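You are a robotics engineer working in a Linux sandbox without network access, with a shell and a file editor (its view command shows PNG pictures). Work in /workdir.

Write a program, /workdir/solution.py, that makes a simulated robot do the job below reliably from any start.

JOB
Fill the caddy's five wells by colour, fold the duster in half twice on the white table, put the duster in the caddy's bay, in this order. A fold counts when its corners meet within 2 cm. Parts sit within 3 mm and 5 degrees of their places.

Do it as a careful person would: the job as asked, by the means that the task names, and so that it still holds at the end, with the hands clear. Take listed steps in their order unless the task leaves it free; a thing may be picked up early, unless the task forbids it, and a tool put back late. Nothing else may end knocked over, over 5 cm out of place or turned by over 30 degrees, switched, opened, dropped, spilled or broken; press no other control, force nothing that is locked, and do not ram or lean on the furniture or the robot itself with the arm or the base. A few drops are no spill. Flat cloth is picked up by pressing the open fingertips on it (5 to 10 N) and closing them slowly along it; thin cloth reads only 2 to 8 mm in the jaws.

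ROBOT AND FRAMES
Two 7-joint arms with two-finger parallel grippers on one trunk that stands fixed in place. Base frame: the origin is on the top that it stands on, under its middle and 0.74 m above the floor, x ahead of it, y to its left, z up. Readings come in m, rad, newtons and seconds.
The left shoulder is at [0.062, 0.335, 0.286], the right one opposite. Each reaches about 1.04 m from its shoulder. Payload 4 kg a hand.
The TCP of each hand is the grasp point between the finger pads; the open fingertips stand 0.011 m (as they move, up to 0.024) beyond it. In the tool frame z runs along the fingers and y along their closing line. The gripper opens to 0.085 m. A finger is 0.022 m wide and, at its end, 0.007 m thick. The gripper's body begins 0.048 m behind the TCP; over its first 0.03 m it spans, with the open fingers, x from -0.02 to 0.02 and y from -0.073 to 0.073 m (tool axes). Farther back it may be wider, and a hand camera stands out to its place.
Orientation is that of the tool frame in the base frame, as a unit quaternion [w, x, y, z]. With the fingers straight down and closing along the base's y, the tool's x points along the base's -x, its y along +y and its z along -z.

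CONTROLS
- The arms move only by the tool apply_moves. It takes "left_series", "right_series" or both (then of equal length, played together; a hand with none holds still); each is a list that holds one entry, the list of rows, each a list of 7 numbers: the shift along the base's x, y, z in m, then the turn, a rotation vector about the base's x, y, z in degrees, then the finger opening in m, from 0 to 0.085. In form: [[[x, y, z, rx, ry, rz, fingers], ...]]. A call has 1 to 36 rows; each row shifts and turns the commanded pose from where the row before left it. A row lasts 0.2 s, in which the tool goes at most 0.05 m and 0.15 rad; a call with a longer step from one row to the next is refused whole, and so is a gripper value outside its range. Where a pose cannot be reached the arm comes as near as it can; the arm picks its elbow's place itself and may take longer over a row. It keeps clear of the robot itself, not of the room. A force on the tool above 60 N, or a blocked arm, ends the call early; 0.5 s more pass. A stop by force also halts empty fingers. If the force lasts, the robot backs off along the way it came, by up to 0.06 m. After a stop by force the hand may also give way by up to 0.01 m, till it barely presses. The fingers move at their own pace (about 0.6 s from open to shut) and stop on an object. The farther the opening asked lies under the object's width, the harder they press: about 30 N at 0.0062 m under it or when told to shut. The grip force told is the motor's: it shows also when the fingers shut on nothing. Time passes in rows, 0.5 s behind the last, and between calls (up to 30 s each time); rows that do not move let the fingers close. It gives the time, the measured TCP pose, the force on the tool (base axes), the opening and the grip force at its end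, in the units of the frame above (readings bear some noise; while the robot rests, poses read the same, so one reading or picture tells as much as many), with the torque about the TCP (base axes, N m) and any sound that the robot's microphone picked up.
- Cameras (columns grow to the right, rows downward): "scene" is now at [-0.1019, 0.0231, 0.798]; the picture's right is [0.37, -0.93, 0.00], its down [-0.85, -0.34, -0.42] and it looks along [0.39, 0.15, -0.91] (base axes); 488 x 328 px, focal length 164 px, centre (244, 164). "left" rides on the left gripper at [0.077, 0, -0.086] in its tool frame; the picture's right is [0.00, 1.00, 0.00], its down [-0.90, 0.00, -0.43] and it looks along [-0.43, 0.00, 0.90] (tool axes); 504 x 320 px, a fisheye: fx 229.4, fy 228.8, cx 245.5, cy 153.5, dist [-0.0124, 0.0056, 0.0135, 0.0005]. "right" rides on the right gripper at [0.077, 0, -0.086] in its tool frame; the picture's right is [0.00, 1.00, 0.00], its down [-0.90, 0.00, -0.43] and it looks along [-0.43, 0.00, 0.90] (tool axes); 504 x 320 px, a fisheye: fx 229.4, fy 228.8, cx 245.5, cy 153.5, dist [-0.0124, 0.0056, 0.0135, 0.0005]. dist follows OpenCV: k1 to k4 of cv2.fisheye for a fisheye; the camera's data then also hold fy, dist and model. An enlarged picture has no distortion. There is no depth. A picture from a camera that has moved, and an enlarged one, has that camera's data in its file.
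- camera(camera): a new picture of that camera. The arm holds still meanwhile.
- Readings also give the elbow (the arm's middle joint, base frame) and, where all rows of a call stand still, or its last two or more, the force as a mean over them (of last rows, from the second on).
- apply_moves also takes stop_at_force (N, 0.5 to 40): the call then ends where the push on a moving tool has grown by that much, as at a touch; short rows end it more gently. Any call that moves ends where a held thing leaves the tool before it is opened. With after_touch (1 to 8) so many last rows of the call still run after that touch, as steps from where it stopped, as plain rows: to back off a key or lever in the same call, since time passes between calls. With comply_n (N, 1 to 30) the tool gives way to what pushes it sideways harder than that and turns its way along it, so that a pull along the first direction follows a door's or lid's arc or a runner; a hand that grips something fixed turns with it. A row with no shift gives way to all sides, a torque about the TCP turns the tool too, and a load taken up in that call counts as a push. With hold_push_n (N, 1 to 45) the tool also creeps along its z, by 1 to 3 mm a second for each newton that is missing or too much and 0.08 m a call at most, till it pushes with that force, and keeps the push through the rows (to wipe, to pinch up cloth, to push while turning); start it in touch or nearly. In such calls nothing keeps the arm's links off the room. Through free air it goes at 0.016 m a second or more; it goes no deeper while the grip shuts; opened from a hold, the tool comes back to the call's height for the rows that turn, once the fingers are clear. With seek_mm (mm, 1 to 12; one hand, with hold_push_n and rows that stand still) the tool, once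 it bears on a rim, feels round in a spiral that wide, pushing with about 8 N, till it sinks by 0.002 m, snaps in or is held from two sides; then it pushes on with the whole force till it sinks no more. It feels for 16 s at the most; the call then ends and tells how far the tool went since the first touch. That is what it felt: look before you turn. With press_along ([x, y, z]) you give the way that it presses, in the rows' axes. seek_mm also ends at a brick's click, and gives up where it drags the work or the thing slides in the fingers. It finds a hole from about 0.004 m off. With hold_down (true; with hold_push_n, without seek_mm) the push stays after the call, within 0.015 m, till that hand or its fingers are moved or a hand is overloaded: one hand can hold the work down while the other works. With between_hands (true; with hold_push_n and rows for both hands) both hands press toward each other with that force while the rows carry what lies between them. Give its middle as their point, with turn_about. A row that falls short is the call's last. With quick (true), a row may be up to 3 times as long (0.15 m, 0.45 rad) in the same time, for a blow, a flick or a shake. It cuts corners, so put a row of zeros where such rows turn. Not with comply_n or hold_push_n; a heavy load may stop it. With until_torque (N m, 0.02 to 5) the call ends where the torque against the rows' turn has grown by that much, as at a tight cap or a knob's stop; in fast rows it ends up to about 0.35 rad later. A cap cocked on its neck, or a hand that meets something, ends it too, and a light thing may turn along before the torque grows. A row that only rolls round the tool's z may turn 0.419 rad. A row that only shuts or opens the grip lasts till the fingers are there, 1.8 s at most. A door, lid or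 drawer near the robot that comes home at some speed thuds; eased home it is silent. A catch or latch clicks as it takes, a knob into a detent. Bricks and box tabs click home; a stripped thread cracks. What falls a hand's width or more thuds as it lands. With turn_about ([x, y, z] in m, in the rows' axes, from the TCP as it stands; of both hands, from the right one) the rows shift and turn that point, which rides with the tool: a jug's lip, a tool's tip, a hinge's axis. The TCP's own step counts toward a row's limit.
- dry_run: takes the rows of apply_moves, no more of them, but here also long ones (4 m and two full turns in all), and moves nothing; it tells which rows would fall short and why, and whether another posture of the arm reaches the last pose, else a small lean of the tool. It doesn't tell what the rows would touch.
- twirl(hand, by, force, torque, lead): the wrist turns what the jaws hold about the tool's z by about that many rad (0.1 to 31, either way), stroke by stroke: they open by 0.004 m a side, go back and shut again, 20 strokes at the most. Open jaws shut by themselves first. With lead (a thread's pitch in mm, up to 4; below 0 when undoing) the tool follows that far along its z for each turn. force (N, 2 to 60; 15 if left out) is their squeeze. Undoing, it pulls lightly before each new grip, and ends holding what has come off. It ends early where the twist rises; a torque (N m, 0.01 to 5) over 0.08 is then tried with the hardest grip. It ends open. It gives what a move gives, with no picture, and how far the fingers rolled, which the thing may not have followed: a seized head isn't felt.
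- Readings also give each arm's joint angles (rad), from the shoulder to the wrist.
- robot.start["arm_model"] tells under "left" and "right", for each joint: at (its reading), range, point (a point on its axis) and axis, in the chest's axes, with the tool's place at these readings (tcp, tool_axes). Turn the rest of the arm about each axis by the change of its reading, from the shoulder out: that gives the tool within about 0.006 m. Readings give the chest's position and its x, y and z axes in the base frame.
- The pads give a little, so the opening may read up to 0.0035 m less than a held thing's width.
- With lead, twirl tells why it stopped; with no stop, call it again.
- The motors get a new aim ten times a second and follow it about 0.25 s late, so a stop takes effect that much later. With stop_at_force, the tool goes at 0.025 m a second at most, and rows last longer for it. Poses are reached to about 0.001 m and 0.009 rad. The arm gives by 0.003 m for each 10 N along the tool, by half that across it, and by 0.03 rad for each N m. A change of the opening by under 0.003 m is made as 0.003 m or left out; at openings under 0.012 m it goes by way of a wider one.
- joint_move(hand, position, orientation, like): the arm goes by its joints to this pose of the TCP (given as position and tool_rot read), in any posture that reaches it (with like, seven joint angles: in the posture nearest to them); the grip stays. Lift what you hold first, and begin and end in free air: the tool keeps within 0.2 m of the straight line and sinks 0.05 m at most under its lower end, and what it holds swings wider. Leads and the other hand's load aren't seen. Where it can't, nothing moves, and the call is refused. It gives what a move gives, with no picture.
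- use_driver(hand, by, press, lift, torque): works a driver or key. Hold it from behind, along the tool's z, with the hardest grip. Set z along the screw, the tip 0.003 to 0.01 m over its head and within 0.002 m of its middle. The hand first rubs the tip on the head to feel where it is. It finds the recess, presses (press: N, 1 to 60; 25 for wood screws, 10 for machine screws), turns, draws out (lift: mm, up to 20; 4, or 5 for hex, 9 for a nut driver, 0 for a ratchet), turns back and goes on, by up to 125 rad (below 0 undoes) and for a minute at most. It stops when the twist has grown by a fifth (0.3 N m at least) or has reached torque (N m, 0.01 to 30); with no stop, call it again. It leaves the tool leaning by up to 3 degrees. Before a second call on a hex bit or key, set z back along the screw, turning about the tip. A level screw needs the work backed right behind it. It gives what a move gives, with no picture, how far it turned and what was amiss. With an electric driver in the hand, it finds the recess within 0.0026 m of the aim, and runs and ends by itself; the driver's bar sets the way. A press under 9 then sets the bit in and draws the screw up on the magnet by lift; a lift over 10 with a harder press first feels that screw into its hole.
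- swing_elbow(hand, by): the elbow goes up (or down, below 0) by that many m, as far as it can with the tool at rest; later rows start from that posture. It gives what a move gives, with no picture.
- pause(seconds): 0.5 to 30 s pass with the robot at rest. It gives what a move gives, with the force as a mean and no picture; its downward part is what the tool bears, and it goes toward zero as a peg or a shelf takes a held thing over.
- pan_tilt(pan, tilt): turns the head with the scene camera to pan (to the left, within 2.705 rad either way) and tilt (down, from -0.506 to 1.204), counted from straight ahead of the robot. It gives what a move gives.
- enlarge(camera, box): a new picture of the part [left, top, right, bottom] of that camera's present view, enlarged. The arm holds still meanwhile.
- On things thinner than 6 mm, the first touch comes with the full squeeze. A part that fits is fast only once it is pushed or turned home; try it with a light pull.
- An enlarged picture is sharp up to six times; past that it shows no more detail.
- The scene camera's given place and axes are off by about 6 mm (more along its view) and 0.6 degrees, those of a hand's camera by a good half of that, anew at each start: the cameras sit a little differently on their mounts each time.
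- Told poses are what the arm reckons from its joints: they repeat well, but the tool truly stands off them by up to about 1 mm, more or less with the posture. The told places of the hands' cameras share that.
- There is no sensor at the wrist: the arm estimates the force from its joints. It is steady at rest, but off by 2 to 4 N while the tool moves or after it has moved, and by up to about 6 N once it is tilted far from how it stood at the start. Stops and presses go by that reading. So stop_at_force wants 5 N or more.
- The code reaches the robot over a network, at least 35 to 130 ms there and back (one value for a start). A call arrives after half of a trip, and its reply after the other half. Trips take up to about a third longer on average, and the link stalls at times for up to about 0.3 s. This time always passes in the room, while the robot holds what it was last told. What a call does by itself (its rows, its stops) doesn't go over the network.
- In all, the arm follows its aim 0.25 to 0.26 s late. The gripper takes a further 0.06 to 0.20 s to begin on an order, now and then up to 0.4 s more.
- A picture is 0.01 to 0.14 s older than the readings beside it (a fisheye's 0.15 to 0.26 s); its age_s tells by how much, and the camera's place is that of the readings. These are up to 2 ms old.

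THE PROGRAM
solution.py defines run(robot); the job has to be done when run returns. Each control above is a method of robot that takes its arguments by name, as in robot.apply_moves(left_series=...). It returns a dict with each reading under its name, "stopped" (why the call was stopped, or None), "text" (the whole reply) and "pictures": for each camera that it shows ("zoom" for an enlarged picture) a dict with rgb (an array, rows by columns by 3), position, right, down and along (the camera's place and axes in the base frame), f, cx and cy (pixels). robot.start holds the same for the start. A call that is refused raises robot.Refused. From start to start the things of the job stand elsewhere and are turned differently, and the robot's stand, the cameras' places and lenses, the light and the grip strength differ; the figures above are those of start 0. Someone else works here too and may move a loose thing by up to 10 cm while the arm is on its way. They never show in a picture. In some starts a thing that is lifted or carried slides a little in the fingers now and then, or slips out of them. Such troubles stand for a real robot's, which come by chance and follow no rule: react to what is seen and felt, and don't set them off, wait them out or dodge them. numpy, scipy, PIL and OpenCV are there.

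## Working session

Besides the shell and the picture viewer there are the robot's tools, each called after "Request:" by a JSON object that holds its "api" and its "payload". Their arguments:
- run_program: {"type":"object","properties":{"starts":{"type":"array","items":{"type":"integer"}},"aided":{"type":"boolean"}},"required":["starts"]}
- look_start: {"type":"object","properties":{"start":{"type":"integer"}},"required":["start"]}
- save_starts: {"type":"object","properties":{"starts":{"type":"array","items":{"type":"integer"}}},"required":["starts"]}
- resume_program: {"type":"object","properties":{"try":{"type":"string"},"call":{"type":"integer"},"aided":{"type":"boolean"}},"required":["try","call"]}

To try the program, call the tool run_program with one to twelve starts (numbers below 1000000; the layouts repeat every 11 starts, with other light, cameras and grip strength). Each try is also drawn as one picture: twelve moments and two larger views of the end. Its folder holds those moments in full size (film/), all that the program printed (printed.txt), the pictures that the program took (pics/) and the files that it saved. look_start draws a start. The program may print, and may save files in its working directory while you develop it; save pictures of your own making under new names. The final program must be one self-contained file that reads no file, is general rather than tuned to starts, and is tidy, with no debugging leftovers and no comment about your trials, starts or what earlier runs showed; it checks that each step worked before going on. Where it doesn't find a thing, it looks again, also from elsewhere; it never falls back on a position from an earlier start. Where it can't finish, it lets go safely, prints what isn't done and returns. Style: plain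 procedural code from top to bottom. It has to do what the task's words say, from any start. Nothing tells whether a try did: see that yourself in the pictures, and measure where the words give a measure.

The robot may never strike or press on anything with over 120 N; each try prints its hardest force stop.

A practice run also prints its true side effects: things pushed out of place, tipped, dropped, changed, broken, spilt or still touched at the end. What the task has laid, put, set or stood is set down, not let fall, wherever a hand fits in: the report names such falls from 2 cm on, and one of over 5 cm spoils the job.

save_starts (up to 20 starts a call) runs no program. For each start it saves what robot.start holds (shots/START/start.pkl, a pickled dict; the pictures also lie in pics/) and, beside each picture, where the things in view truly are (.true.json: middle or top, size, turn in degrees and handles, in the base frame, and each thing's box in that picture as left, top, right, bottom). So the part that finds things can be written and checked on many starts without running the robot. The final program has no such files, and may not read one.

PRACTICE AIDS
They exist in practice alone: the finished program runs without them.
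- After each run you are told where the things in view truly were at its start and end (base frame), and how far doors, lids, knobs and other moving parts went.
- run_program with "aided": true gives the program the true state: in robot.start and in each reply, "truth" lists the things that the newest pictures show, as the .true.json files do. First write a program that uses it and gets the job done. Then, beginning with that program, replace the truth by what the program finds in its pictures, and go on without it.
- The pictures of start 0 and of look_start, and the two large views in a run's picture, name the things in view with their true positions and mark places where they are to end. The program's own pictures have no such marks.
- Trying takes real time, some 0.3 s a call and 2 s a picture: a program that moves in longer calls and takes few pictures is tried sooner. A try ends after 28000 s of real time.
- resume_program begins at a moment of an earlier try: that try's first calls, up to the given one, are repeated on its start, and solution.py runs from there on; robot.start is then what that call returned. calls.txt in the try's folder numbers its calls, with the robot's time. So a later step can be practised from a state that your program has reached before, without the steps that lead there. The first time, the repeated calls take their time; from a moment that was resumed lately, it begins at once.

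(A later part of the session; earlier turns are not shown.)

```bash
cd /workdir && cat src/c_see.py src/d_table.py src/g_duster.py
```

```text
# ---------------------------------------------------------------- cameras and colours

HUES = {"purple": 262, "yellow": 49, "green": 130, "red": 0, "blue": 220, "orange": 25}
HUE_SPREAD = {"purple": 22, "yellow": 12, "green": 35, "red": 12, "blue": 18, "orange": 14}


def camera_pose(pic):
    """Place and axes (rows: right, down, along) of a picture's camera, with its mount's correction."""
    axes = np.array([pic["right"], pic["down"], pic["along"]], float)
    fix = S["mount"][pic["camera"]]
    return pic["position"] + fix[:3] @ axes, Rotation.from_rotvec(fix[3:]).as_matrix() @ axes


def bend(pic, theta):
    k = pic["dist"]
    t2 = theta * theta
    return theta * (1 + t2 * (k[0] + t2 * (k[1] + t2 * (k[2] + t2 * k[3]))))


def project(pic, points):
    """Pixels (column, row) of points given in the base frame."""
    place, axes = pic["pose"]
    c = (np.asarray(points, float) - place) @ axes.T
    if pic.get("model") == "fisheye":
        r = np.hypot(c[..., 0], c[..., 1]) + 1e-12
        scale = bend(pic, np.minimum(np.arctan2(r, c[..., 2]), 1.5)) / r
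    else:
        scale = 1 / np.maximum(c[..., 2], 1e-6)
    return c[..., :2] * scale[..., None] * [pic["f"], pic.get("fy", pic["f"])] + pic["middle"]


def rays(pic, pixels):
    """Unit directions in the base frame of the lines of sight through pixels."""
    m = (np.asarray(pixels, float) - pic["middle"]) / [pic["f"], pic.get("fy", pic["f"])]
    r = np.linalg.norm(m, axis=-1) + 1e-12
    theta = np.arctan(r)
    if pic.get("model") == "fisheye":
        theta = r.copy()
        for _ in range(6):
            theta = theta * r / bend(pic, theta)
    d = np.concatenate([m * (np.sin(theta) / r)[..., None], np.cos(theta)[..., None]], axis=-1)
    return d @ pic["pose"][1]


def on_level(pic, pixels, z):
    """Where the lines of sight through pixels meet the level z."""
    d, place = rays(pic, pixels), pic["pose"][0]
    return place + d * ((z - place[2]) / np.minimum(d[..., 2], -1e-3))[..., None]


def sample(image, pixels, outside=0.0):
    return ndimage.map_coordinates(image, [pixels[..., 1], pixels[..., 0]], order=1, cval=outside)


def prepare(pic, camera):
    """Adds to a picture its corrected pose and its white-balanced hue, saturation and value."""
    pic = dict(pic, camera=camera, middle=np.array([pic["cx"], pic["cy"]]) - 0.5)
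    pic["pose"] = camera_pose(pic)
    rgb = cv2.GaussianBlur(pic["rgb"].astype(np.float32), (0, 0), 0.6) + 1
    top = rgb.max(2)
    pale = 1 - rgb.min(2) / top < 0.25
    if camera not in S["white"] and pale.sum() > 500:
        white = np.median(rgb[pale & (top >= np.percentile(top[pale], 60))], axis=0)
        S["white"][camera] = white / white.mean()
    pic["balanced"] = (rgb / S["white"].get(camera, 1.0) / 255).astype(np.float32)
    pic["hsv"] = cv2.cvtColor(pic["balanced"], cv2.COLOR_RGB2HSV)
    return pic


def colour_map(pic, colour):
    """How much each pixel is of the colour, from 0 to 1."""
    if colour not in pic:
        h, s, v = np.moveaxis(pic["hsv"], 2, 0)
        near = np.clip(2.5 * (1.2 - np.abs(wrap(h - HUES[colour])) / HUE_SPREAD[colour]), 0, 1)
        pale = {"orange": 0.42, "yellow": 0.3, "green": 0.1}.get(colour, 0.17)
        dark = 0.14 if colour == "yellow" else 0.06
        pic[colour] = near * np.clip((s - pale) / 0.17, 0, 1) * np.clip((v - dark) / 0.06, 0, 1)
    return pic[colour]


def look(camera, points=None):
    """A new picture; with points, an enlarged one of the part of the view that holds them."""
    if points is None:
        return prepare(S["robot"].camera(camera=camera)["pictures"][camera], camera)
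    lens = S["lens"][camera]
    place, axes = camera_pose(lens)
    if camera != "scene":
        turn = measured_axes(camera) @ lens["tool"].T
        place, axes = S["now"][camera + "_position"] + turn @ (place - lens["tcp"]), axes @ turn.T
    pixels = project(dict(lens, pose=(place, axes)), np.reshape(points, (-1, 3)))
    size = np.array(lens["rgb"].shape[1::-1])
    low, high = np.clip(pixels.min(0), 0, size - 40), np.clip(pixels.max(0), 40, size)
    middle, half = (low + high) / 2, np.maximum(high - low, 40) / 2
    box = np.concatenate([np.maximum(middle - half, 0), np.minimum(middle + half, size)])
    reply = S["robot"].enlarge(camera=camera, box=[int(round(edge)) for edge in box])
    return prepare(reply["pictures"]["zoom"], camera)


def around(xy, reach, low=0.0, high=0.0):
    """Points on the rims of an upright cylinder."""
    ring = np.asarray(xy)[:2] + reach * toward(np.arange(0, 360, 15)).T
    return np.array([at(p, z) for z in (low, high) for p in ring])


def from_above(pic, image, places, z=0.0, outside=0.0):
    """What image shows at places (an array of x, y) on the level z."""
    points = np.concatenate([places, np.full(places.shape[:-1] + (1,), z)], axis=-1)
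    return sample(image, project(pic, points), outside)


def square(middle, reach, cell):
    steps = np.arange(-reach, reach + cell / 2, cell)
    return np.dstack(np.meshgrid(middle[0] + steps, middle[1] + steps, indexing="ij"))


def climb(score, start, steps):
    """The parameters near start at which score is highest."""
    start, steps = np.asarray(start, float), np.asarray(steps, float)
    simplex = np.vstack([np.zeros(len(start)), np.eye(len(start))])
    best = optimize.minimize(lambda u: -score(start + u * steps), simplex[0], method="Nelder-Mead",
                             options={"initial_simplex": simplex, "xatol": 0.02, "fatol": 1e-3})
    return start + best.x * steps, -best.fun


def calibrate(camera, sightings):
    """Corrects a camera's mount from sightings (picture, pixel, key, z, place or None)."""
    keys = sorted({key for _, _, key, _, place in sightings if place is None})
    first = [next(on_level(p, pixel, z)[:2] for p, pixel, k, z, _ in sightings if k == key) for key in keys]
    prior = np.array([0.006] * 3 + [0.01] * 3) * (1.0 if camera == "scene" else 0.6)

    def misses(u):
        S["mount"][camera] = u[:6]
        out = [u[:6] / prior]
        for pic, pixel, key, z, place in sightings:
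            pic["pose"] = camera_pose(pic)
            place = u[6:].reshape(-1, 2)[keys.index(key)] if place is None else place
            out.append((on_level(pic, pixel, z)[:2] - place) / 0.0007)
        return np.concatenate(out)

    start = np.concatenate([S["mount"][camera]] + first)
    best = optimize.least_squares(misses, start, loss="soft_l1" if keys else "cauchy", f_scale=3.0, x_scale=0.001).x
    misses(best)
    return dict(zip(keys, best[6:].reshape(-1, 2)))


def view(hand, target, distance, slant, turns):
    """Brings the hand's camera to look at target, slant off the vertical, from the first turn that fits."""
    outward = heading(np.asarray(target[:2]) - S["shoulder"][hand][:2])
    for turn in turns:
        pose = make_pose((0, 0), 0, outward + turn, slant - 18.0)
        eye = target + distance * at(toward(pose[3]) * np.sin(np.radians(slant)), np.cos(np.radians(slant)))
        pose[:3] = eye - axes_of(pose) @ [0.077, 0, -0.086]
        pose = wound(hand, pose)
        if fits(hand, pose, obstacles(), gap=0.02):
            park(other(hand))
            if travel(hand, pose):
                rest()
                return True
    return False


# ---------------------------------------------------------------- the table and what stands on it

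LEAFLET = (0.42, 0.134, 0.265)  # the length of its sloping face, how far back the top edge is, and how high


def obstacles(but=None, duster=True):
    """What the tools have to keep clear of, as rows (x, y, radius, height)."""
    rows = [S["tall"], S["heap"]] if duster else [S["tall"]]
    if S["wells"]:
        rows.append(bay_walls())
    for part in PARTS:
        colour = part["colour"]
        if colour in S["wells"]:
            top = WELL_FLOOR + part["height"] if colour in S["filled"] else WELL_TOP
            rows.append([[*S["wells"][colour], part["radius"] + 0.005, top]])
        if colour in S["loose"] and colour != but:
            foot, axis = S["loose"][colour]
            top = part["height"] if axis[2] > 0.7 else 2 * part["radius"]
            rows.append([[*(foot + axis * part["height"] * t)[:2], part["radius"], top] for t in (0, 0.5, 1)])
    return np.vstack(rows)


def note_heap(pic):
    """Notes where the duster lies, as a thing to keep clear of."""
    cells = MAP[::2, ::2]
    seen = from_above(pic, colour_map(pic, "orange"), cells, 0.025) > 0.5
    places = cells[seen & (cells[..., 0] > -0.1) & (cells[..., 0] < 0.55) & (np.abs(cells[..., 1]) < 0.45)]
    S["heap"] = np.column_stack([places, np.full(len(places), 0.012), np.full(len(places), 0.075)])


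def on_leaflet(stands, spots):
    """Points of the leaflet's face for its stands (x, y, heading); spots are (across, up), 0 to 1 on the face."""
    stands = np.atleast_2d(stands)
    front = toward(stands[:, 2]).T[:, None]
    across, up = spots[:, :1] - 0.5, spots[:, 1:]
    flat = stands[:, None, :2] + front * LEAFLET[1] * (0.5 - up) + front[..., ::-1] * [-1, 1] * LEAFLET[0] * across
    return np.concatenate([flat, np.broadcast_to(LEAFLET[2] * up, flat.shape[:2] + (1,))], axis=2)


def find_leaflet(pic, value):
    """Where the leaflet stands (x, y, the heading of its face), by its print and then by its outline."""
    paper = ndimage.grey_closing(value, 9)
    plain = ndimage.minimum_filter(pic["hsv"][..., 1], 9) < 0.13
    printed = (paper - value > 0.1 * paper) & (paper > 0.78) & plain & (ndimage.maximum_filter(colour_map(pic, "orange"), 7) < 0.3)
    dense = np.clip(ndimage.uniform_filter(printed.astype(float), 11) / 0.15, 0, 1)
    inside = np.array(list(itertools.product(np.linspace(0.06, 0.94, 7), np.linspace(0.1, 0.9, 4))))
    rim = np.array([spot for t in np.linspace(0.04, 0.96, 16) for spot in ((t, 0), (t, 1), (0, t), (1, t))])
    outward = ((rim == 1) * 1.0 - (rim == 0)) / [LEAFLET[0], LEAFLET[2]]

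    def shown(image, stands, spots):
        return sample(image, project(pic, on_leaflet(stands, spots)))

    def edges(stand):
        steps = [shown(value, stand, rim + outward * d) for d in (-0.004, 0.004)]
        return np.sqrt(np.minimum(np.abs(steps[0] - steps[1]), 0.25)).mean()

    stands = np.array([(x, y, turn + 180 * (x > 0.2)) for x in np.arange(-0.25, 0.56, 0.02)
                       for y in np.arange(-0.7, 0.71, 0.03) for turn in range(-56, 57, 8)])
    scores = shown(dense, stands, inside).mean(1) - shown(dense, stands, (rim + 0.04 * outward)[::5]).mean(1)
    rough = stands[np.argmax(scores)]
    near = rough + list(itertools.product(np.arange(-0.03, 0.031, 0.006), np.arange(-0.04, 0.041, 0.008), range(-8, 9, 2)))
    stand, clear = climb(edges, max(near, key=edges), [0.003, 0.004, 1])
    trace("leaflet", rough, scores.max(), stand, clear)
    return stand if scores.max() > 0.35 else None


def survey_table(pic):
    """Finds the table's far edge, a wall behind it if there is one, and the standing leaflet."""
    pic["pose"] = camera_pose(pic)
    note_heap(pic)
    places = np.dstack(np.meshgrid(np.arange(0.1, 0.85, 0.0025), np.arange(-0.25, 0.25, 0.0025), indexing="ij"))
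    x = places[..., 0]
    saturation, value = (from_above(pic, pic["hsv"][..., k], places) for k in (1, 2))
    white = np.median(value[(x < 0.35) & (saturation < 0.15)])
    duster = (from_above(pic, colour_map(pic, "orange"), places) > 0.3) & (x < 0.4)
    top = ((saturation < 0.15) & (value > 0.7 * white) | duster).mean(1)
    S["edge"] = x[np.argmax((top < 0.4) & (x[:, 0] > 0.3)), 0] - 0.005

    board = ndimage.grey_closing(value, 9)
    wall = (board - value > 0.13 * board)[(x > S["edge"] + 0.1) & (value > 0)].mean() > 0.03
    rows = [[S["edge"] + 0.015, y, 0.015, 1.0] for y in np.arange(-0.9, 0.9, 0.02)] if wall else []
    S["wall"], S["leaflet"] = wall, find_leaflet(pic, pic["hsv"][..., 2] / white)
    if S["leaflet"] is not None:
        spots = np.array(list(itertools.product(np.linspace(0, 1, 22), np.linspace(-0.04, 1, 14))))
        spots = np.vstack([spots, [(t, up) for t in np.linspace(0, 1, 22) for up in (1.2, 1.4)]])
        rows += [[x, y, 0.006, min(z + 0.02, 0.275)] for x, y, z in on_leaflet(S["leaflet"], spots)[0]]
    S["tall"] = np.reshape(rows, (-1, 4))
    trace("table", S["edge"], wall)


def drop_risk(poses, load):
    """What a slip on this way would cost: falls from high up, near an edge or onto other things."""
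    xy = poses[:, :2]
    things = obstacles()
    things = things[things[:, 3] < 0.5]
    beside = (np.linalg.norm(xy[:, None] - things[:, :2], axis=2) - things[:, 2]).min(1)
    brink = 0 if S["wall"] else np.clip((xy[:, 0] - S["edge"] + 0.14) / 0.1, 0, 2) ** 2
    fall = poses[:, 2] - load
    return np.sum(fall * 25 + np.clip(1 - beside / 0.06, 0, 1) * 3 + brink * (2 + fall * 60))


# ---------------------------------------------------------------- seeing the duster

SIDE = 0.309
FINE = 0.001


def left_of(way):
    return np.array([-way[1], way[0]])


def duster_patch(pic, places, z):
    """Which of the places belong to the largest orange patch on the table."""
    orange = (from_above(pic, colour_map(pic, "orange"), places, z) > 0.5) & (places[..., 0] < S["edge"] + 0.01)
    labels, count = ndimage.label(orange)
    if not count:
        return orange
    return ndimage.binary_fill_holes(labels == 1 + np.argmax(np.bincount(labels[orange])[1:]))


def map_duster(pic, spots, z):
    """What the picture shows round the spots, seen from above: places, the duster's patch and its shade."""
    low, high = spots.min(0) - 0.04, spots.max(0) + 0.04
    places = np.dstack(np.meshgrid(np.arange(low[0], high[0], FINE), np.arange(low[1], high[1], FINE), indexing="ij"))
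    shade = np.log(from_above(pic, pic["balanced"][..., 1], places, z, 1.0) + 0.02).astype(np.float32)
    return {"pic": pic, "places": places, "patch": duster_patch(pic, places, z), "shade": shade}


def see_duster(z=0.002):
    """Maps the duster with the head's camera, or with a hand's where that can't see it."""
    for hand, place in [("scene", None)] + [(h, (0.2, y)) for y in (0, 0.3, -0.3) for h in HANDS]:
        if hand == "scene" or view(hand, at(place, 0), 0.45, 10, (0, 40, -40)):
            wide = look(hand, [[x, y, 0] for x in (-0.15, 0.65) for y in (-0.6, 0.6)] if hand == "scene" else None)
            spots = MAP[duster_patch(wide, MAP, z)]
            if len(spots) > 50:
                close = look(hand, [around(spot, 0.03, z, z) for spot in spots[::5]])
                return map_duster(close, spots, z)
    raise Stuck("the duster was not found on the table")


def nudged(image, shift):
    """The map as seen shift (in cells) further on."""
    return cv2.warpAffine(image, np.array([[1, 0, -shift[1]], [0, 1, -shift[0]]], float), image.shape[::-1],
                          borderMode=cv2.BORDER_REPLICATE)


def along_line(image, way, first, last):
    """The map's mean from first to last cells along way."""
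    steps = np.arange(first, last + 1, 2)
    return sum(nudged(image, way * step) for step in steps) / len(steps)


def read_map(seen, image, spots):
    return ndimage.map_coordinates(image, np.moveaxis((spots - seen["places"][0, 0]) / FINE, -1, 0), order=1, mode="nearest")


def free_depth(seen, tip, inward):
    """How far in from a corner's tip the cloth lies smooth."""
    depths = np.arange(0.018, 0.08, 0.002)
    spots = tip + depths[:, None, None] * inward + np.linspace(-0.006, 0.006, 5)[:, None] * left_of(inward)
    shade = read_map(seen, ndimage.gaussian_filter(seen["shade"], 1.5), spots)
    rough = np.abs(shade - np.median(shade[:4])).max(1) > 0.2
    return depths[np.argmax(rough)] if rough.any() else depths[-1]


def find_corners(seen):
    """The duster's corners that show, where two dark hems end at a right angle, the clearest first."""
    shade, patch = ndimage.gaussian_filter(seen["shade"], 0.8), seen["patch"].astype(np.float32)
    turns = np.arange(0, 360, 10)
    arms = np.zeros((2, len(turns)) + patch.shape, np.float32)
    for k, turn in enumerate(turns):
        way = toward(turn)
        across = left_of(way) * 5.5
        inner, outer = nudged(shade, across) - shade, nudged(shade, -across) - shade
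        hem = np.clip(np.minimum(np.minimum(inner, outer + 0.08), 0.95 - inner) / 0.28, 0, 1) * patch * nudged(patch, across)
        for side, sign in enumerate((1, -1)):
            beyond = along_line(hem, sign * way, -15, -7)
            arms[side, (k + side * 18) % 36] = along_line(hem, sign * way, 7, 25) - 0.5 * beyond
    scores = np.array([np.minimum(arms[0], np.roll(arms[1], -spread, axis=0)) - 0.04 * abs(spread - 9) for spread in (8, 9, 10)])
    best = scores.max((0, 1))
    corners = []
    for i, j in np.argwhere((best == ndimage.maximum_filter(best, 21)) & (best > 0.45)):
        spread, k = np.unravel_index(np.argmax(scores[:, :, i, j]), scores.shape[:2])
        inward = toward(turns[k] + 40 + 5 * spread)
        tip = seen["places"][i, j] - 0.0035 * inward
        outside = np.round([i, j] + 11 * toward(heading(inward) + np.array([-110, 110, 180])).T).astype(int)
        bare = 1 - patch[tuple(np.clip(outside, 0, np.array(patch.shape) - 1).T)].mean()
        if all(np.linalg.norm(tip - corner["tip"]) > 0.01 for corner in corners):
            corners.append({"tip": tip, "inward": inward, "clear": best[i, j], "bare": bare, "depth": free_depth(seen, tip, inward)})
    return sorted(corners, key=lambda corner: -corner["clear"])


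def outline_of(seen):
    """The points of the duster's outline, the way into the cloth at each, and which lie on the dark hem."""
    contours, _ = cv2.findContours(seen["patch"].astype(np.uint8), cv2.RETR_EXTERNAL, cv2.CHAIN_APPROX_NONE)
    outline = seen["places"][0, 0] + max(contours, key=len)[:, 0, ::-1] * FINE
    inward = toward(heading((np.roll(outline, -8, axis=0) - np.roll(outline, 8, axis=0)).T) + 90).T
    shades = [read_map(seen, seen["shade"], outline + depth * inward) for depth in (0.002, 0.01)]
    return outline, inward, ndimage.median_filter(shades[1] - shades[0], 9, mode="wrap") > 0.22


def four_corners(seen, hemmed=False):
    """Where the sides of a four-sided patch meet, anticlockwise: the tip and the ways to the next and the last corner.

    With hemmed, only the hem counts as a side. A corner whose sides don't show is None.
    """
    outline, inward, hem = outline_of(seen)
    box = cv2.boxPoints(cv2.minAreaRect((outline * 1000).astype(np.float32))).astype(float) / 1000
    box = box[np.argsort(heading((box - box.mean(0)).T))]
    corners = []
    for k, rough in enumerate(box):
        sides, lines = [box[k - 3] - rough, box[k - 1] - rough], []
        for side, across in (sides, sides[::-1]):
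            along, off = (outline - rough) @ unit(side), (outline - rough) @ unit(across)
            near = (along > 0.025) & (along < 0.48 * np.linalg.norm(side)) & (off < 0.045) & (inward @ unit(across) > 0.9)
            points = outline[near & (hem | (not hemmed))]
            if len(points) > 0.14 * np.linalg.norm(side) / FINE:
                fit = cv2.fitLine((points * 1000).astype(np.float32), cv2.DIST_HUBER, 0, 0.01, 0.01).ravel().astype(float)
                lines.append((fit[:2] * np.sign(fit[:2] @ side), fit[2:] / 1000))
        if len(lines) < 2 or abs(lines[0][0] @ lines[1][0]) > 0.4:
            corners.append(None)
            continue
        tip = np.linalg.solve([left_of(way) for way, _ in lines], [left_of(way) @ point for way, point in lines])
        corners.append({"tip": tip, "ways": [way for way, _ in lines]})
    return corners


def edge_middles(seen):
    """For each edge of a duster that lies nearly flat, its middle and the way in from there, or None.

    The middle is measured from each corner from which the hem runs smooth, with no second layer near.
    """
    outline, inward, hem = outline_of(seen)
    corners, middles = four_corners(seen, hemmed=True), []
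    shade, steps = ndimage.gaussian_filter(seen["shade"], 2), np.arange(0.075, 0.246, 0.004)
    for k in range(4):
        marks = []
        for corner, side in ((corners[k], 0), (corners[k - 3], 1)):
            if corner is not None:
                way = corner["ways"][side]
                spots, across = corner["tip"] + steps[:, None] * way, left_of(way) * (1 - 2 * side)
                half = spots[steps < 0.19]
                if (read_map(seen, seen["patch"] * 1.0, spots + 0.02 * across).min() > 0.5
                        and np.linalg.norm(half[:, None] - outline[hem], axis=2).min(1).max() < 0.009
                        and np.ptp(read_map(seen, shade, half + 0.018 * across)) < 0.3):
                    marks.append(corner["tip"] + SIDE / 2 * way)
        if not marks or np.linalg.norm(marks[0] - marks[-1]) > 0.018:
            middles.append(None)
            continue
        near = np.argsort(np.linalg.norm(outline - np.mean(marks, axis=0), axis=1))[:30]
        middles.append({"spot": outline[near].mean(0), "inward": unit(inward[near].mean(0)), "marks": len(marks)})
    return middles


def creases_of(seen):
    """The pairs of facing edge middles by which the duster can be folded, the surest first."""
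    middles = edge_middles(seen)
    pairs = [(a, b) for a, b in zip(middles, middles[2:])
             if a and b and 0.28 < np.linalg.norm(a["spot"] - b["spot"]) < 0.32 and a["inward"] @ b["inward"] < -0.95]
    return sorted(pairs, key=lambda pair: abs(pair[0]["inward"][0]) - pair[0]["marks"] - pair[1]["marks"])


def sides_of(corners):
    return np.linalg.norm(np.roll(corners, -1, axis=0) - corners, axis=1)


def share_open(seen):
    return seen["patch"].sum() * (FINE / SIDE) ** 2


def unmoved(seen):
    """Whether the head's camera shows no cloth beside the place where the duster was seen."""
    if seen["pic"]["camera"] != "scene":
        return True
    spots = seen["places"][seen["patch"]][::400]
    places = square(spots.mean(0), 0.33, 0.002)
    pic = look("scene", [around(spot, 0.07) for spot in spots])
    now, before = (from_above(p, colour_map(p, "orange"), places, 0.002) > 0.5 for p in (pic, seen["pic"]))
    value = from_above(pic, pic["hsv"][..., 2], places, 0.002)
    now &= value > 0.5 * np.median(value[before])
    new = now & ~ndimage.binary_dilation(before, iterations=2) & (places[..., 0] < S["edge"] - 0.005)
    new &= ndimage.binary_propagation(now & before, mask=now)
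    trace("unmoved", new.sum(), now.sum())
    return new.sum() < 60


def folded_corners(seen, way):
    """The corners of the folded duster, anticlockwise, first the two of the side that faces way; None if it isn't four-sided."""
    corners = four_corners(seen)
    if None in corners:
        return None
    tips = np.array([corner["tip"] for corner in corners])
    return np.roll(tips, -np.argmax((tips + np.roll(tips, -1, axis=0)) @ way), axis=0)
```

```bash
cd /workdir && cat src/h_cloth.py src/z_run.py dev/new_runs.py dev/p2.py
```

```text
# ---------------------------------------------------------------- pinching and laying cloth

# Ways of laying hanging cloth. stops: how far before their end the hands pass, how high, and how far
# they are tipped ahead. The cloth ends from behind to ahead of the hands and half to either side.
KITE = dict(stops=((-0.37, 0.44, 0), (-0.35, 0.4, 0), (0, 0.05, 0)), behind=0.38, ahead=0.03, half=0.07, overhang=-0.06, ease=45)
SHEET = dict(stops=((-0.33, 0.34, 0), (-0.32, 0.31, 0), (-0.265, 0.275, 0), (-0.16, 0.165, 0), (-0.06, 0.065, 0), (0, 0.036, 0)),
             behind=0.285, ahead=0.025, half=0.155, overhang=0.1, ease=30)
STRIP = dict(stops=((-0.2, 0.2, 0), (-0.19, 0.175, 0), (-0.13, 0.145, 0), (-0.07, 0.1, 0), (-0.03, 0.05, 0), (0, 0.032, 0)),
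             behind=0.15, ahead=0.01, half=0.155, overhang=0.05, ease=15)
PACK = dict(stops=((-0.23, 0.195, 20), (-0.22, 0.17, 20), (-0.16, 0.14, 25), (-0.1, 0.095, 35), (-0.06, 0.058, 40),
                   (-0.035, 0.041, 45), (0, 0.041, 45)), behind=0.155, ahead=0.01, half=0.08, overhang=0.05, ease=0)
EASINGS = np.array(sorted(itertools.product(range(-30, 31, 10), repeat=2), key=lambda tilt: np.hypot(*tilt)))
LEEWAY = 0.012 * toward(np.arange(0, 360, 90)).T  # how far from its planned place cloth may come to lie
FOUR_LAYERS, EIGHT_LAYERS = 0.0035, 0.0046  # the least that the jaws read on them
TIPS = 0.0225  # how far the half-shut fingertips stand beyond the TCP


def fingertips(pose):
    return pose[..., :2] + TIPS * axes_of(pose)[..., :2, 2]


def eased(hand, pose, most):
    """The pose, tilted about the fingertips as little as the arm needs, or None; on the table the jaws stay level."""
    tilts = EASINGS[(np.hypot(*EASINGS.T) <= most) & ((EASINGS[:, 1] == 0) | (pose[2] > 0.045))]
    poses = np.tile(pose, (len(tilts), 1))
    poses[:, 4:6] += tilts
    poses[:, :2] += fingertips(pose) - fingertips(poses)
    poses = poses[posture(hand, poses)[2] > 0.04][:12]
    good = poses[gap_to_robot(hand, poses) > 0.012] if len(poses) else poses
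    return good[0] if len(good) else None


def passable(paths, things):
    """Whether the hands can follow the paths, clear of things and of each other."""
    return (all(fits(hand, poses, things, 0.0, 0.005) for hand, poses in paths.items())
            and (len(paths) < 2 or gap_between(paths).min() > 0.005))


def pinch_poses(hand, spot, closing, opening, slack=0):
    """The poses in which the hand can pinch at spot, closing along that heading or slack beside it."""
    poses = []
    for turn, off in itertools.product((90, -90), sorted({-slack, 0, slack})):
        pose = eased(hand, wound(hand, make_pose(spot, 0.025, closing + turn + off, opening=opening)), 20)
        if pose is not None and fits(hand, np.array([pose, changed(pose, z=0.1)]), obstacles(duster=False), 0.0):
            poses.append(pose)
    return poses


def pinch_choices(*pinches, slack=0):
    """All ways in which the hands can make the pinches (spot, closing, opening), one each."""
    choices = []
    for hands in itertools.permutations(HANDS, len(pinches)):
        poses = [pinch_poses(hand, *pinch, slack) for hand, pinch in zip(hands, pinches)]
        choices += [dict(zip(hands, choice)) for choice in itertools.product(*poses)]
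    return [grips for grips in choices if len(grips) < 2 or gap_between(grips).min() > 0.015]


def carried(grips, place, turn, way, tilt, ease):
    """The grips moved as one, their middle to place, turned and tipped; None if they can't get there."""
    middle = np.mean([pose[:3] for pose in grips.values()], axis=0)
    turning = tipping(way, tilt) @ Rotation.from_euler("z", turn, degrees=True).as_matrix()
    moved = {}
    for hand, pose in grips.items():
        new = oriented(changed(pose, (0, 0, 0, turn), opening=0.0), turning @ axes_of(pose))
        new[:3] = place + turning @ (pose[:3] - middle)
        moved[hand] = eased(hand, new, ease)
        if moved[hand] is None:
            return None
    return moved


def spanned(grips, span):
    """The grips of both hands, moved apart until their fingertips are span from each other."""
    apart = fingertips(grips["left"]) - fingertips(grips["right"])
    shift = (unit(apart) * span - apart) / 2
    return {"left": changed(grips["left"], shift), "right": changed(grips["right"], -shift)}


def in_cloths_way():
    """What the cloth has to keep clear of on the table, as rows (x, y, radius)."""
    things = obstacles(duster=False)
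    feet = [[0.01, 0, 0.055]] + [[*shoulder[:2], 0.07] for shoulder in S["shoulder"].values()]
    return np.vstack([feet, things[:, :3] + np.outer(things[:, 3] > 0.1, [0, 0, 0.03])])


def places_to_lay(lay, way):
    """Where the hands may end so that the cloth lies on the open table, and what each place costs."""
    things = in_cloths_way()[:, None]
    middles = np.array(list(itertools.product(np.arange(0.15, 0.5, 0.015), np.arange(-0.24, 0.25, 0.03))))
    ends = middles + way * (lay["behind"] - lay["ahead"]) / 2
    along, across = (things[..., :2] - ends) @ way, np.abs((things[..., :2] - ends) @ left_of(way))
    good = np.ones(len(ends), bool)
    for behind, gap, overhang in ((lay["behind"], 0.025, -0.008), (-lay["stops"][0][0], 0.0, lay["overhang"])):
        beyond = np.maximum(np.maximum(-behind - along, along - lay["ahead"]), 0)
        good &= (np.hypot(beyond, np.maximum(across - lay["half"], 0)) - things[..., 2]).min(0) > gap
        good &= ends[:, 0] + max(way[0] * lay["ahead"], -way[0] * behind) + lay["half"] * abs(way[1]) < S["edge"] + overhang
    return ends[good], np.linalg.norm(middles[good] - [min(S["edge"] - 0.175, 0.4), 0], axis=1)


def plan_lay(choices, leads, lay, liked, suits=lambda stop, way: True):
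    """Picks grips among the choices and the stops by which they lay the cloth on the table, or None.

    leads are the headings, as the cloth is held now, that may go first; liked(grips) are the best to lay along;
    suits(last stop, way) tells whether the work can go on from where the cloth would then lie.
    """
    options = []
    for direction in range(-180, 180, 15):
        ends, costs = places_to_lay(lay, toward(direction))
        for grips, lead in itertools.product(choices, leads):
            turn = wrap(direction - lead)
            winding = max(abs(pose[3] - bearing(hand, pose)) + 2 * abs(pose[4]) for hand, pose in grips.items())
            cost = 0.0004 * abs(turn) + 0.0002 * winding + 0.002 * np.abs(wrap(direction - np.array(liked(grips)))).min()
            options += [(cost + extra, grips, turn, toward(direction), end) for end, extra in zip(ends, costs)]
    things, top = obstacles(duster=False), lay["stops"][0][1]
    for cost, grips, turn, way, end in sorted(options, key=lambda option: option[0])[:4000]:
        stops = []
        for back, z, tilt in lay["stops"][::-1]:
            stops.insert(0, carried(grips, at(end + back * way, z), turn, way, tilt, lay["ease"]))
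            if stops[0] is None:
                break
        else:
            middle = np.mean([pose[:3] for pose in grips.values()], axis=0)
            stops.insert(0, carried(grips, at(middle, max(middle[2], min(top, 0.3))), 0, way, 0, lay["ease"]))
            if stops[0] is not None and suits(stops[-1], way) and passable(together(grips, stops, 0.05), things):
                trace("plan", cost, turn, way, end, {hand: pose[3:6] for hand, pose in grips.items()})
                return {"grips": grips, "stops": stops, "way": way, "lead": toward(heading(way) - turn)}
    trace("no plan", len(choices), len(options))
    return None


def holding(*hands):
    return all(S["aim"][hand][6] == 0 and width(hand) > 0.0006 for hand in hands)


def touch(grips, seen):
    """Sets the fingertips on the cloth in the poses, if it still lies as seen; tells whether they stand there."""
    for hand, pose in grips.items():
        if not travel(hand, changed(pose, z=0.1), things=obstacles(duster=False)):
            return False
    if not move_together({hand: changed(pose, z=0.075) for hand, pose in grips.items()}) or (seen and not unmoved(seen)):
        return False
    move_together({hand: changed(pose, z=0.045) for hand, pose in grips.items()})
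    for hand in grips:
        move(hand, changed(S["aim"][hand], z=0.005), step=0.004, stop_at_force=5)
    return True


def pinch(grips, seen, push=7):
    """Pinches the cloth in the poses, if it still lies as seen; tells whether the jaws hold it."""
    if not touch(grips, seen):
        return False
    wide = max(pose[6] for pose in grips.values())
    openings = [wide, wide, *np.arange(wide, 0.015, -0.008), 0]
    play({hand: np.array([changed(S["aim"][hand], opening=opening) for opening in openings]) for hand in grips},
         hold_push_n=push, press_along=[0, 0, -1])
    rest()
    trace("pinched", [(hand, measured(hand)[2], width(hand)) for hand in grips])
    return holding(*grips)


def spread_fingers(shifts, opening, push):
    """Opens the pressed fingers on the cloth while the hands shift, and lifts them off."""
    shares = np.append([0] * 4, np.linspace(0, 1, 17))
    play({hand: np.array([changed(S["aim"][hand], share * shift, opening=max(S["aim"][hand][6], share * opening)) for share in shares])
          for hand, shift in shifts.items()}, hold_push_n=push, press_along=[0, 0, -1])
    move_together({hand: changed(S["aim"][hand], z=0.08) for hand in shifts})


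def iron(seen, corners):
    """Smooths out what pinches have left in the corners: pressed fingers spread along each diagonal, then across it."""
    def effort(grips):
        return sum(np.abs(pose - S["aim"][hand])[:6] @ [300, 300, 0, 1, 3, 3] for hand, pose in grips.items())

    for inset, turn, slide in ((0.066, 0, 0.036), (0.036, 90, 0.0)):
        spots = [(corner["tip"] + inset * corner["inward"], heading(corner["inward"]) + turn, 0.08) for corner in corners]
        choices = pinch_choices(*spots, slack=20)
        if not choices:
            for corner in corners if len(corners) > 1 and not turn else ():
                iron(seen, [corner])
                park(*HANDS)
            return
        grips = {hand: changed(pose, opening=0.004) for hand, pose in min(choices, key=effort).items()}
        if not touch(grips, None if turn else seen):
            return
        spread_fingers({hand: -slide * corner["inward"] for hand, corner in zip(grips, corners)}, 0.08, 10)


def slide(seen, corners, suits):
    """Slides the folded duster under pressed fingers to the nearest place whose corners suit; gives its turn, or None."""
    middle, things = corners.mean(0), in_cloths_way()

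    def moved(place, turn, share=1.0):
        return middle + share * (place - middle) + turned(corners - middle, share * turn)

    def clear(tips):
        return tips[:, 0].max() < S["edge"] - 0.015 and all(
            (to_segment(things[:, :2], a, b) - things[:, 2]).min() > 0 for a, b in zip(tips, np.roll(tips, 1, axis=0)))

    places = np.array(list(itertools.product(np.arange(0.2, 0.5, 0.02), np.arange(-0.21, 0.28, 0.03))))
    for place, turn in sorted(itertools.product(places, range(-180, 180, 15)),
                              key=lambda goal: np.linalg.norm(goal[0] - middle) + 0.001 * abs(goal[1])):
        if not (all(clear(moved(place, turn, share)) for share in (1, 0.8, 0.6))
                and all(suits(moved(place, turn) + shift) for shift in LEEWAY)):
            continue
        for hand in sorted(HANDS, key=lambda hand: abs(np.linalg.norm(S["shoulder"][hand][:2] - (place + middle) / 2) - 0.42)):
            yaw = heading((place + middle) / 2 - S["shoulder"][hand][:2])
            start, end = make_pose(middle, 0.02, yaw - turn / 2, opening=0.08), make_pose(place, 0.02, yaw + turn / 2, opening=0.08)
            if passable({hand: line(start, end)}, obstacles(duster=False)):
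                trace("slide", hand, middle, place, turn)
                if not touch({hand: start}, seen):
                    return 0
                start = S["aim"][hand]
                play({hand: np.vstack([start, line(start, changed(end, z=start[2]), 0.012, 5.5)])}, hold_push_n=5, press_along=[0, 0, -1])
                move(hand, changed(S["aim"][hand], z=0.09))
                return S["aim"][hand][3] - start[3]
    return None


def follow(plan):
    """Lifts the cloth and lays it by the plan; tells whether it is still held at the end."""
    done = move_together(*plan["stops"][:2], step=0.025)
    rest()
    done = done and holding(*plan["grips"]) and move_together(*plan["stops"][2:], step=0.018)
    rest()
    trace("laid", done, [width(hand) for hand in plan["grips"]])
    return done and holding(*plan["grips"])


def let_go(*hands, opening=0.022):
    """Opens the jaws and draws the hands back along their fingers."""
    play({hand: np.array([changed(S["aim"][hand], opening=max(opening, S["aim"][hand][6]))] * 3) for hand in hands})
    move_together({hand: changed(S["aim"][hand], -0.07 * axes_of(S["aim"][hand])[:, 2]) for hand in hands})


def kite_headings(grips):
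    return [90 if "left" in grips else -90]


def put_down():
    """Gets the duster out of the hands, laid on the table, and the arms out of the way."""
    rest()
    held = sorted((hand for hand in HANDS if holding(hand)), key=lambda hand: S["aim"][hand][0])
    for hand in HANDS:
        now = S["aim"][hand]
        if hand not in held[:1] and now[2] < 0.35:
            let_go(hand)
        elif hand not in held[:1]:
            grip(hand, 0.03)
    if held:
        hand = held[0]
        if S["aim"][hand][2] > 0.07:
            park(other(hand))
            plan = plan_lay([{hand: S["aim"][hand]}], range(0, 360, 45), KITE, kite_headings)
            if plan is None or not follow(plan):
                move(hand, changed(S["aim"][hand], z=0.06), stop_at_force=10)
        let_go(hand)
    park(*HANDS)


# ---------------------------------------------------------------- the job

def begin(robot):
    start = robot.start
    S.clear()
    S.update(robot=robot, now=start, aim={}, shoulder={}, lens={}, white={}, wells={}, loose={}, filled=set(),
             mount={camera: np.zeros(6) for camera in HANDS + ("scene",)},
             tall=np.zeros((0, 4)), heap=np.zeros((0, 4)))
    S["ruled out"] = []
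    for hand in HANDS:
        joints = np.array(start["arm_model"][hand]["point"]) + start["chest position"]
        S["shoulder"][hand] = at(joints[0], joints[1, 2])
        S["aim"][hand] = make_pose((0, 0), 0, 0)
        resync(hand)
        S["lens"][hand] = prepare(start["pictures"][hand], hand)
        S["lens"][hand].update(tcp=np.array(start[hand + "_position"]), tool=measured_axes(hand))
    S["white"].clear()


def run(robot):
    begin(robot)
    try:
        for hand in HANDS:
            now = S["aim"][hand]
            move(hand, changed(now, z=0.39))
            park(hand)
        S["now"] = robot.pan_tilt(pan=0.0, tilt=1.2)
        S["lens"]["scene"] = look("scene")
        table = look("scene", [[x, y, 0] for x in (-0.2, 0.8) for y in (-0.75, 0.75)])
        survey_table(table)
        locate_caddy()
        trace("wells", S["wells"])
        calibrate_on_wells()
        trace("wells", S["wells"], S["mount"][S["near"]])
        survey(PARTS)
        calibrate_on_parts()
        survey_table(table)
        fill_wells()
        park(S["near"])
        dump("wells")
        fold_duster()
    except Stuck as trouble:
        print("Not done:", trouble)
PACE = 0.002  # from one point of the duster's outline to the next


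def hem_runs(seen):
    """The unbroken stretches of hem on the duster's outline, anticlockwise: points, ways along, and how far in it lies smooth."""
    outline = ndimage.gaussian_filter1d(outline_of(seen)[0], 2, axis=0, mode="wrap")
    length = np.append(0, np.cumsum(np.linalg.norm(np.diff(outline, axis=0), axis=1)))
    points = np.array([np.interp(np.arange(0, length[-1], PACE), length, column) for column in outline.T]).T
    ways = toward(heading((np.roll(points, -3, axis=0) - np.roll(points, 3, axis=0)).T)).T
    spots = points + np.arange(45)[:, None, None] * FINE * left_of(ways.T).T
    shade = read_map(seen, ndimage.gaussian_filter(seen["shade"], 0.6), spots)
    step = (shade[5:11] - shade[1:7] - np.abs(shade[9:15] - shade[5:11])).max(0)
    crossed = np.median(np.abs(np.roll(shade, 1, axis=1) - np.roll(shade, -1, axis=1))[8:16], axis=0) > 0.14
    bent = np.sum(np.roll(ways, 4, axis=0) * np.roll(ways, -4, axis=0), axis=1) < 0.6
    good = ndimage.median_filter(step > 0.17, 11, mode="wrap") & ~crossed & ~bent
    rough = (np.abs(shade[12:] - shade[9:-3]) > 0.16) | (read_map(seen, seen["patch"] * 1.0, spots[12:]) < 0.5)
    free = (10 + np.where(rough.any(0), rough.argmax(0), len(rough))) * FINE
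    order = np.roll(np.arange(len(good)), -np.argmin(good))
    labels, count = ndimage.label(good[order])
    runs = [order[labels == k + 1] for k in range(count)]
    return [{"points": points[run], "ways": ways[run], "free": free[run]} for run in runs if len(run) > 20]
__name__='x'
exec(open('/workdir/dev/tv.py').read()); exec(open('/workdir/dev/new_runs.py').read())
import random; random.seed(int(sys.argv[1]))
files=sorted(glob.glob('/workdir/runs/065_*/s*.pk')); random.shuffle(files)
ims=[]; size=370
for f in files:
    p,t=loadpk(f)
    spots=MAP[duster_patch(p,MAP,0.002)]
    if len(spots)<50 or int(f[-5:-3])>30: continue
    seen=map_duster(p,spots,0.002)
    im=draw(seen,t,[],'',size=size); mid=seen['places'][seen['patch']].mean(0)
    px=lambda q: tuple(int(round(v)) for v in ((np.asarray(q)[:2]-mid+0.22)/(0.44/size))[::-1])
    for run in hem_runs(seen):
        if len(run['points'])<35: continue
        for q,w,fr in zip(run['points'],run['ways'],run['free']):
            cv2.circle(im,px(q-0.005*left_of(w)),1,(0,0,255) if fr>0.03 else (255,0,255),-1)
        cv2.putText(im,str(len(run['points'])*2),px(run['points'][len(run['points'])//2]-0.015*left_of(run['ways'][len(run['points'])//2])),0,0.45,(0,200,255),1)
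    cv2.putText(im,f[23:-3],(3,14),0,0.5,(0,255,255),1)
    ims.append(im)
    if len(ims)==20: break
save('m',grid(ims,5))
```

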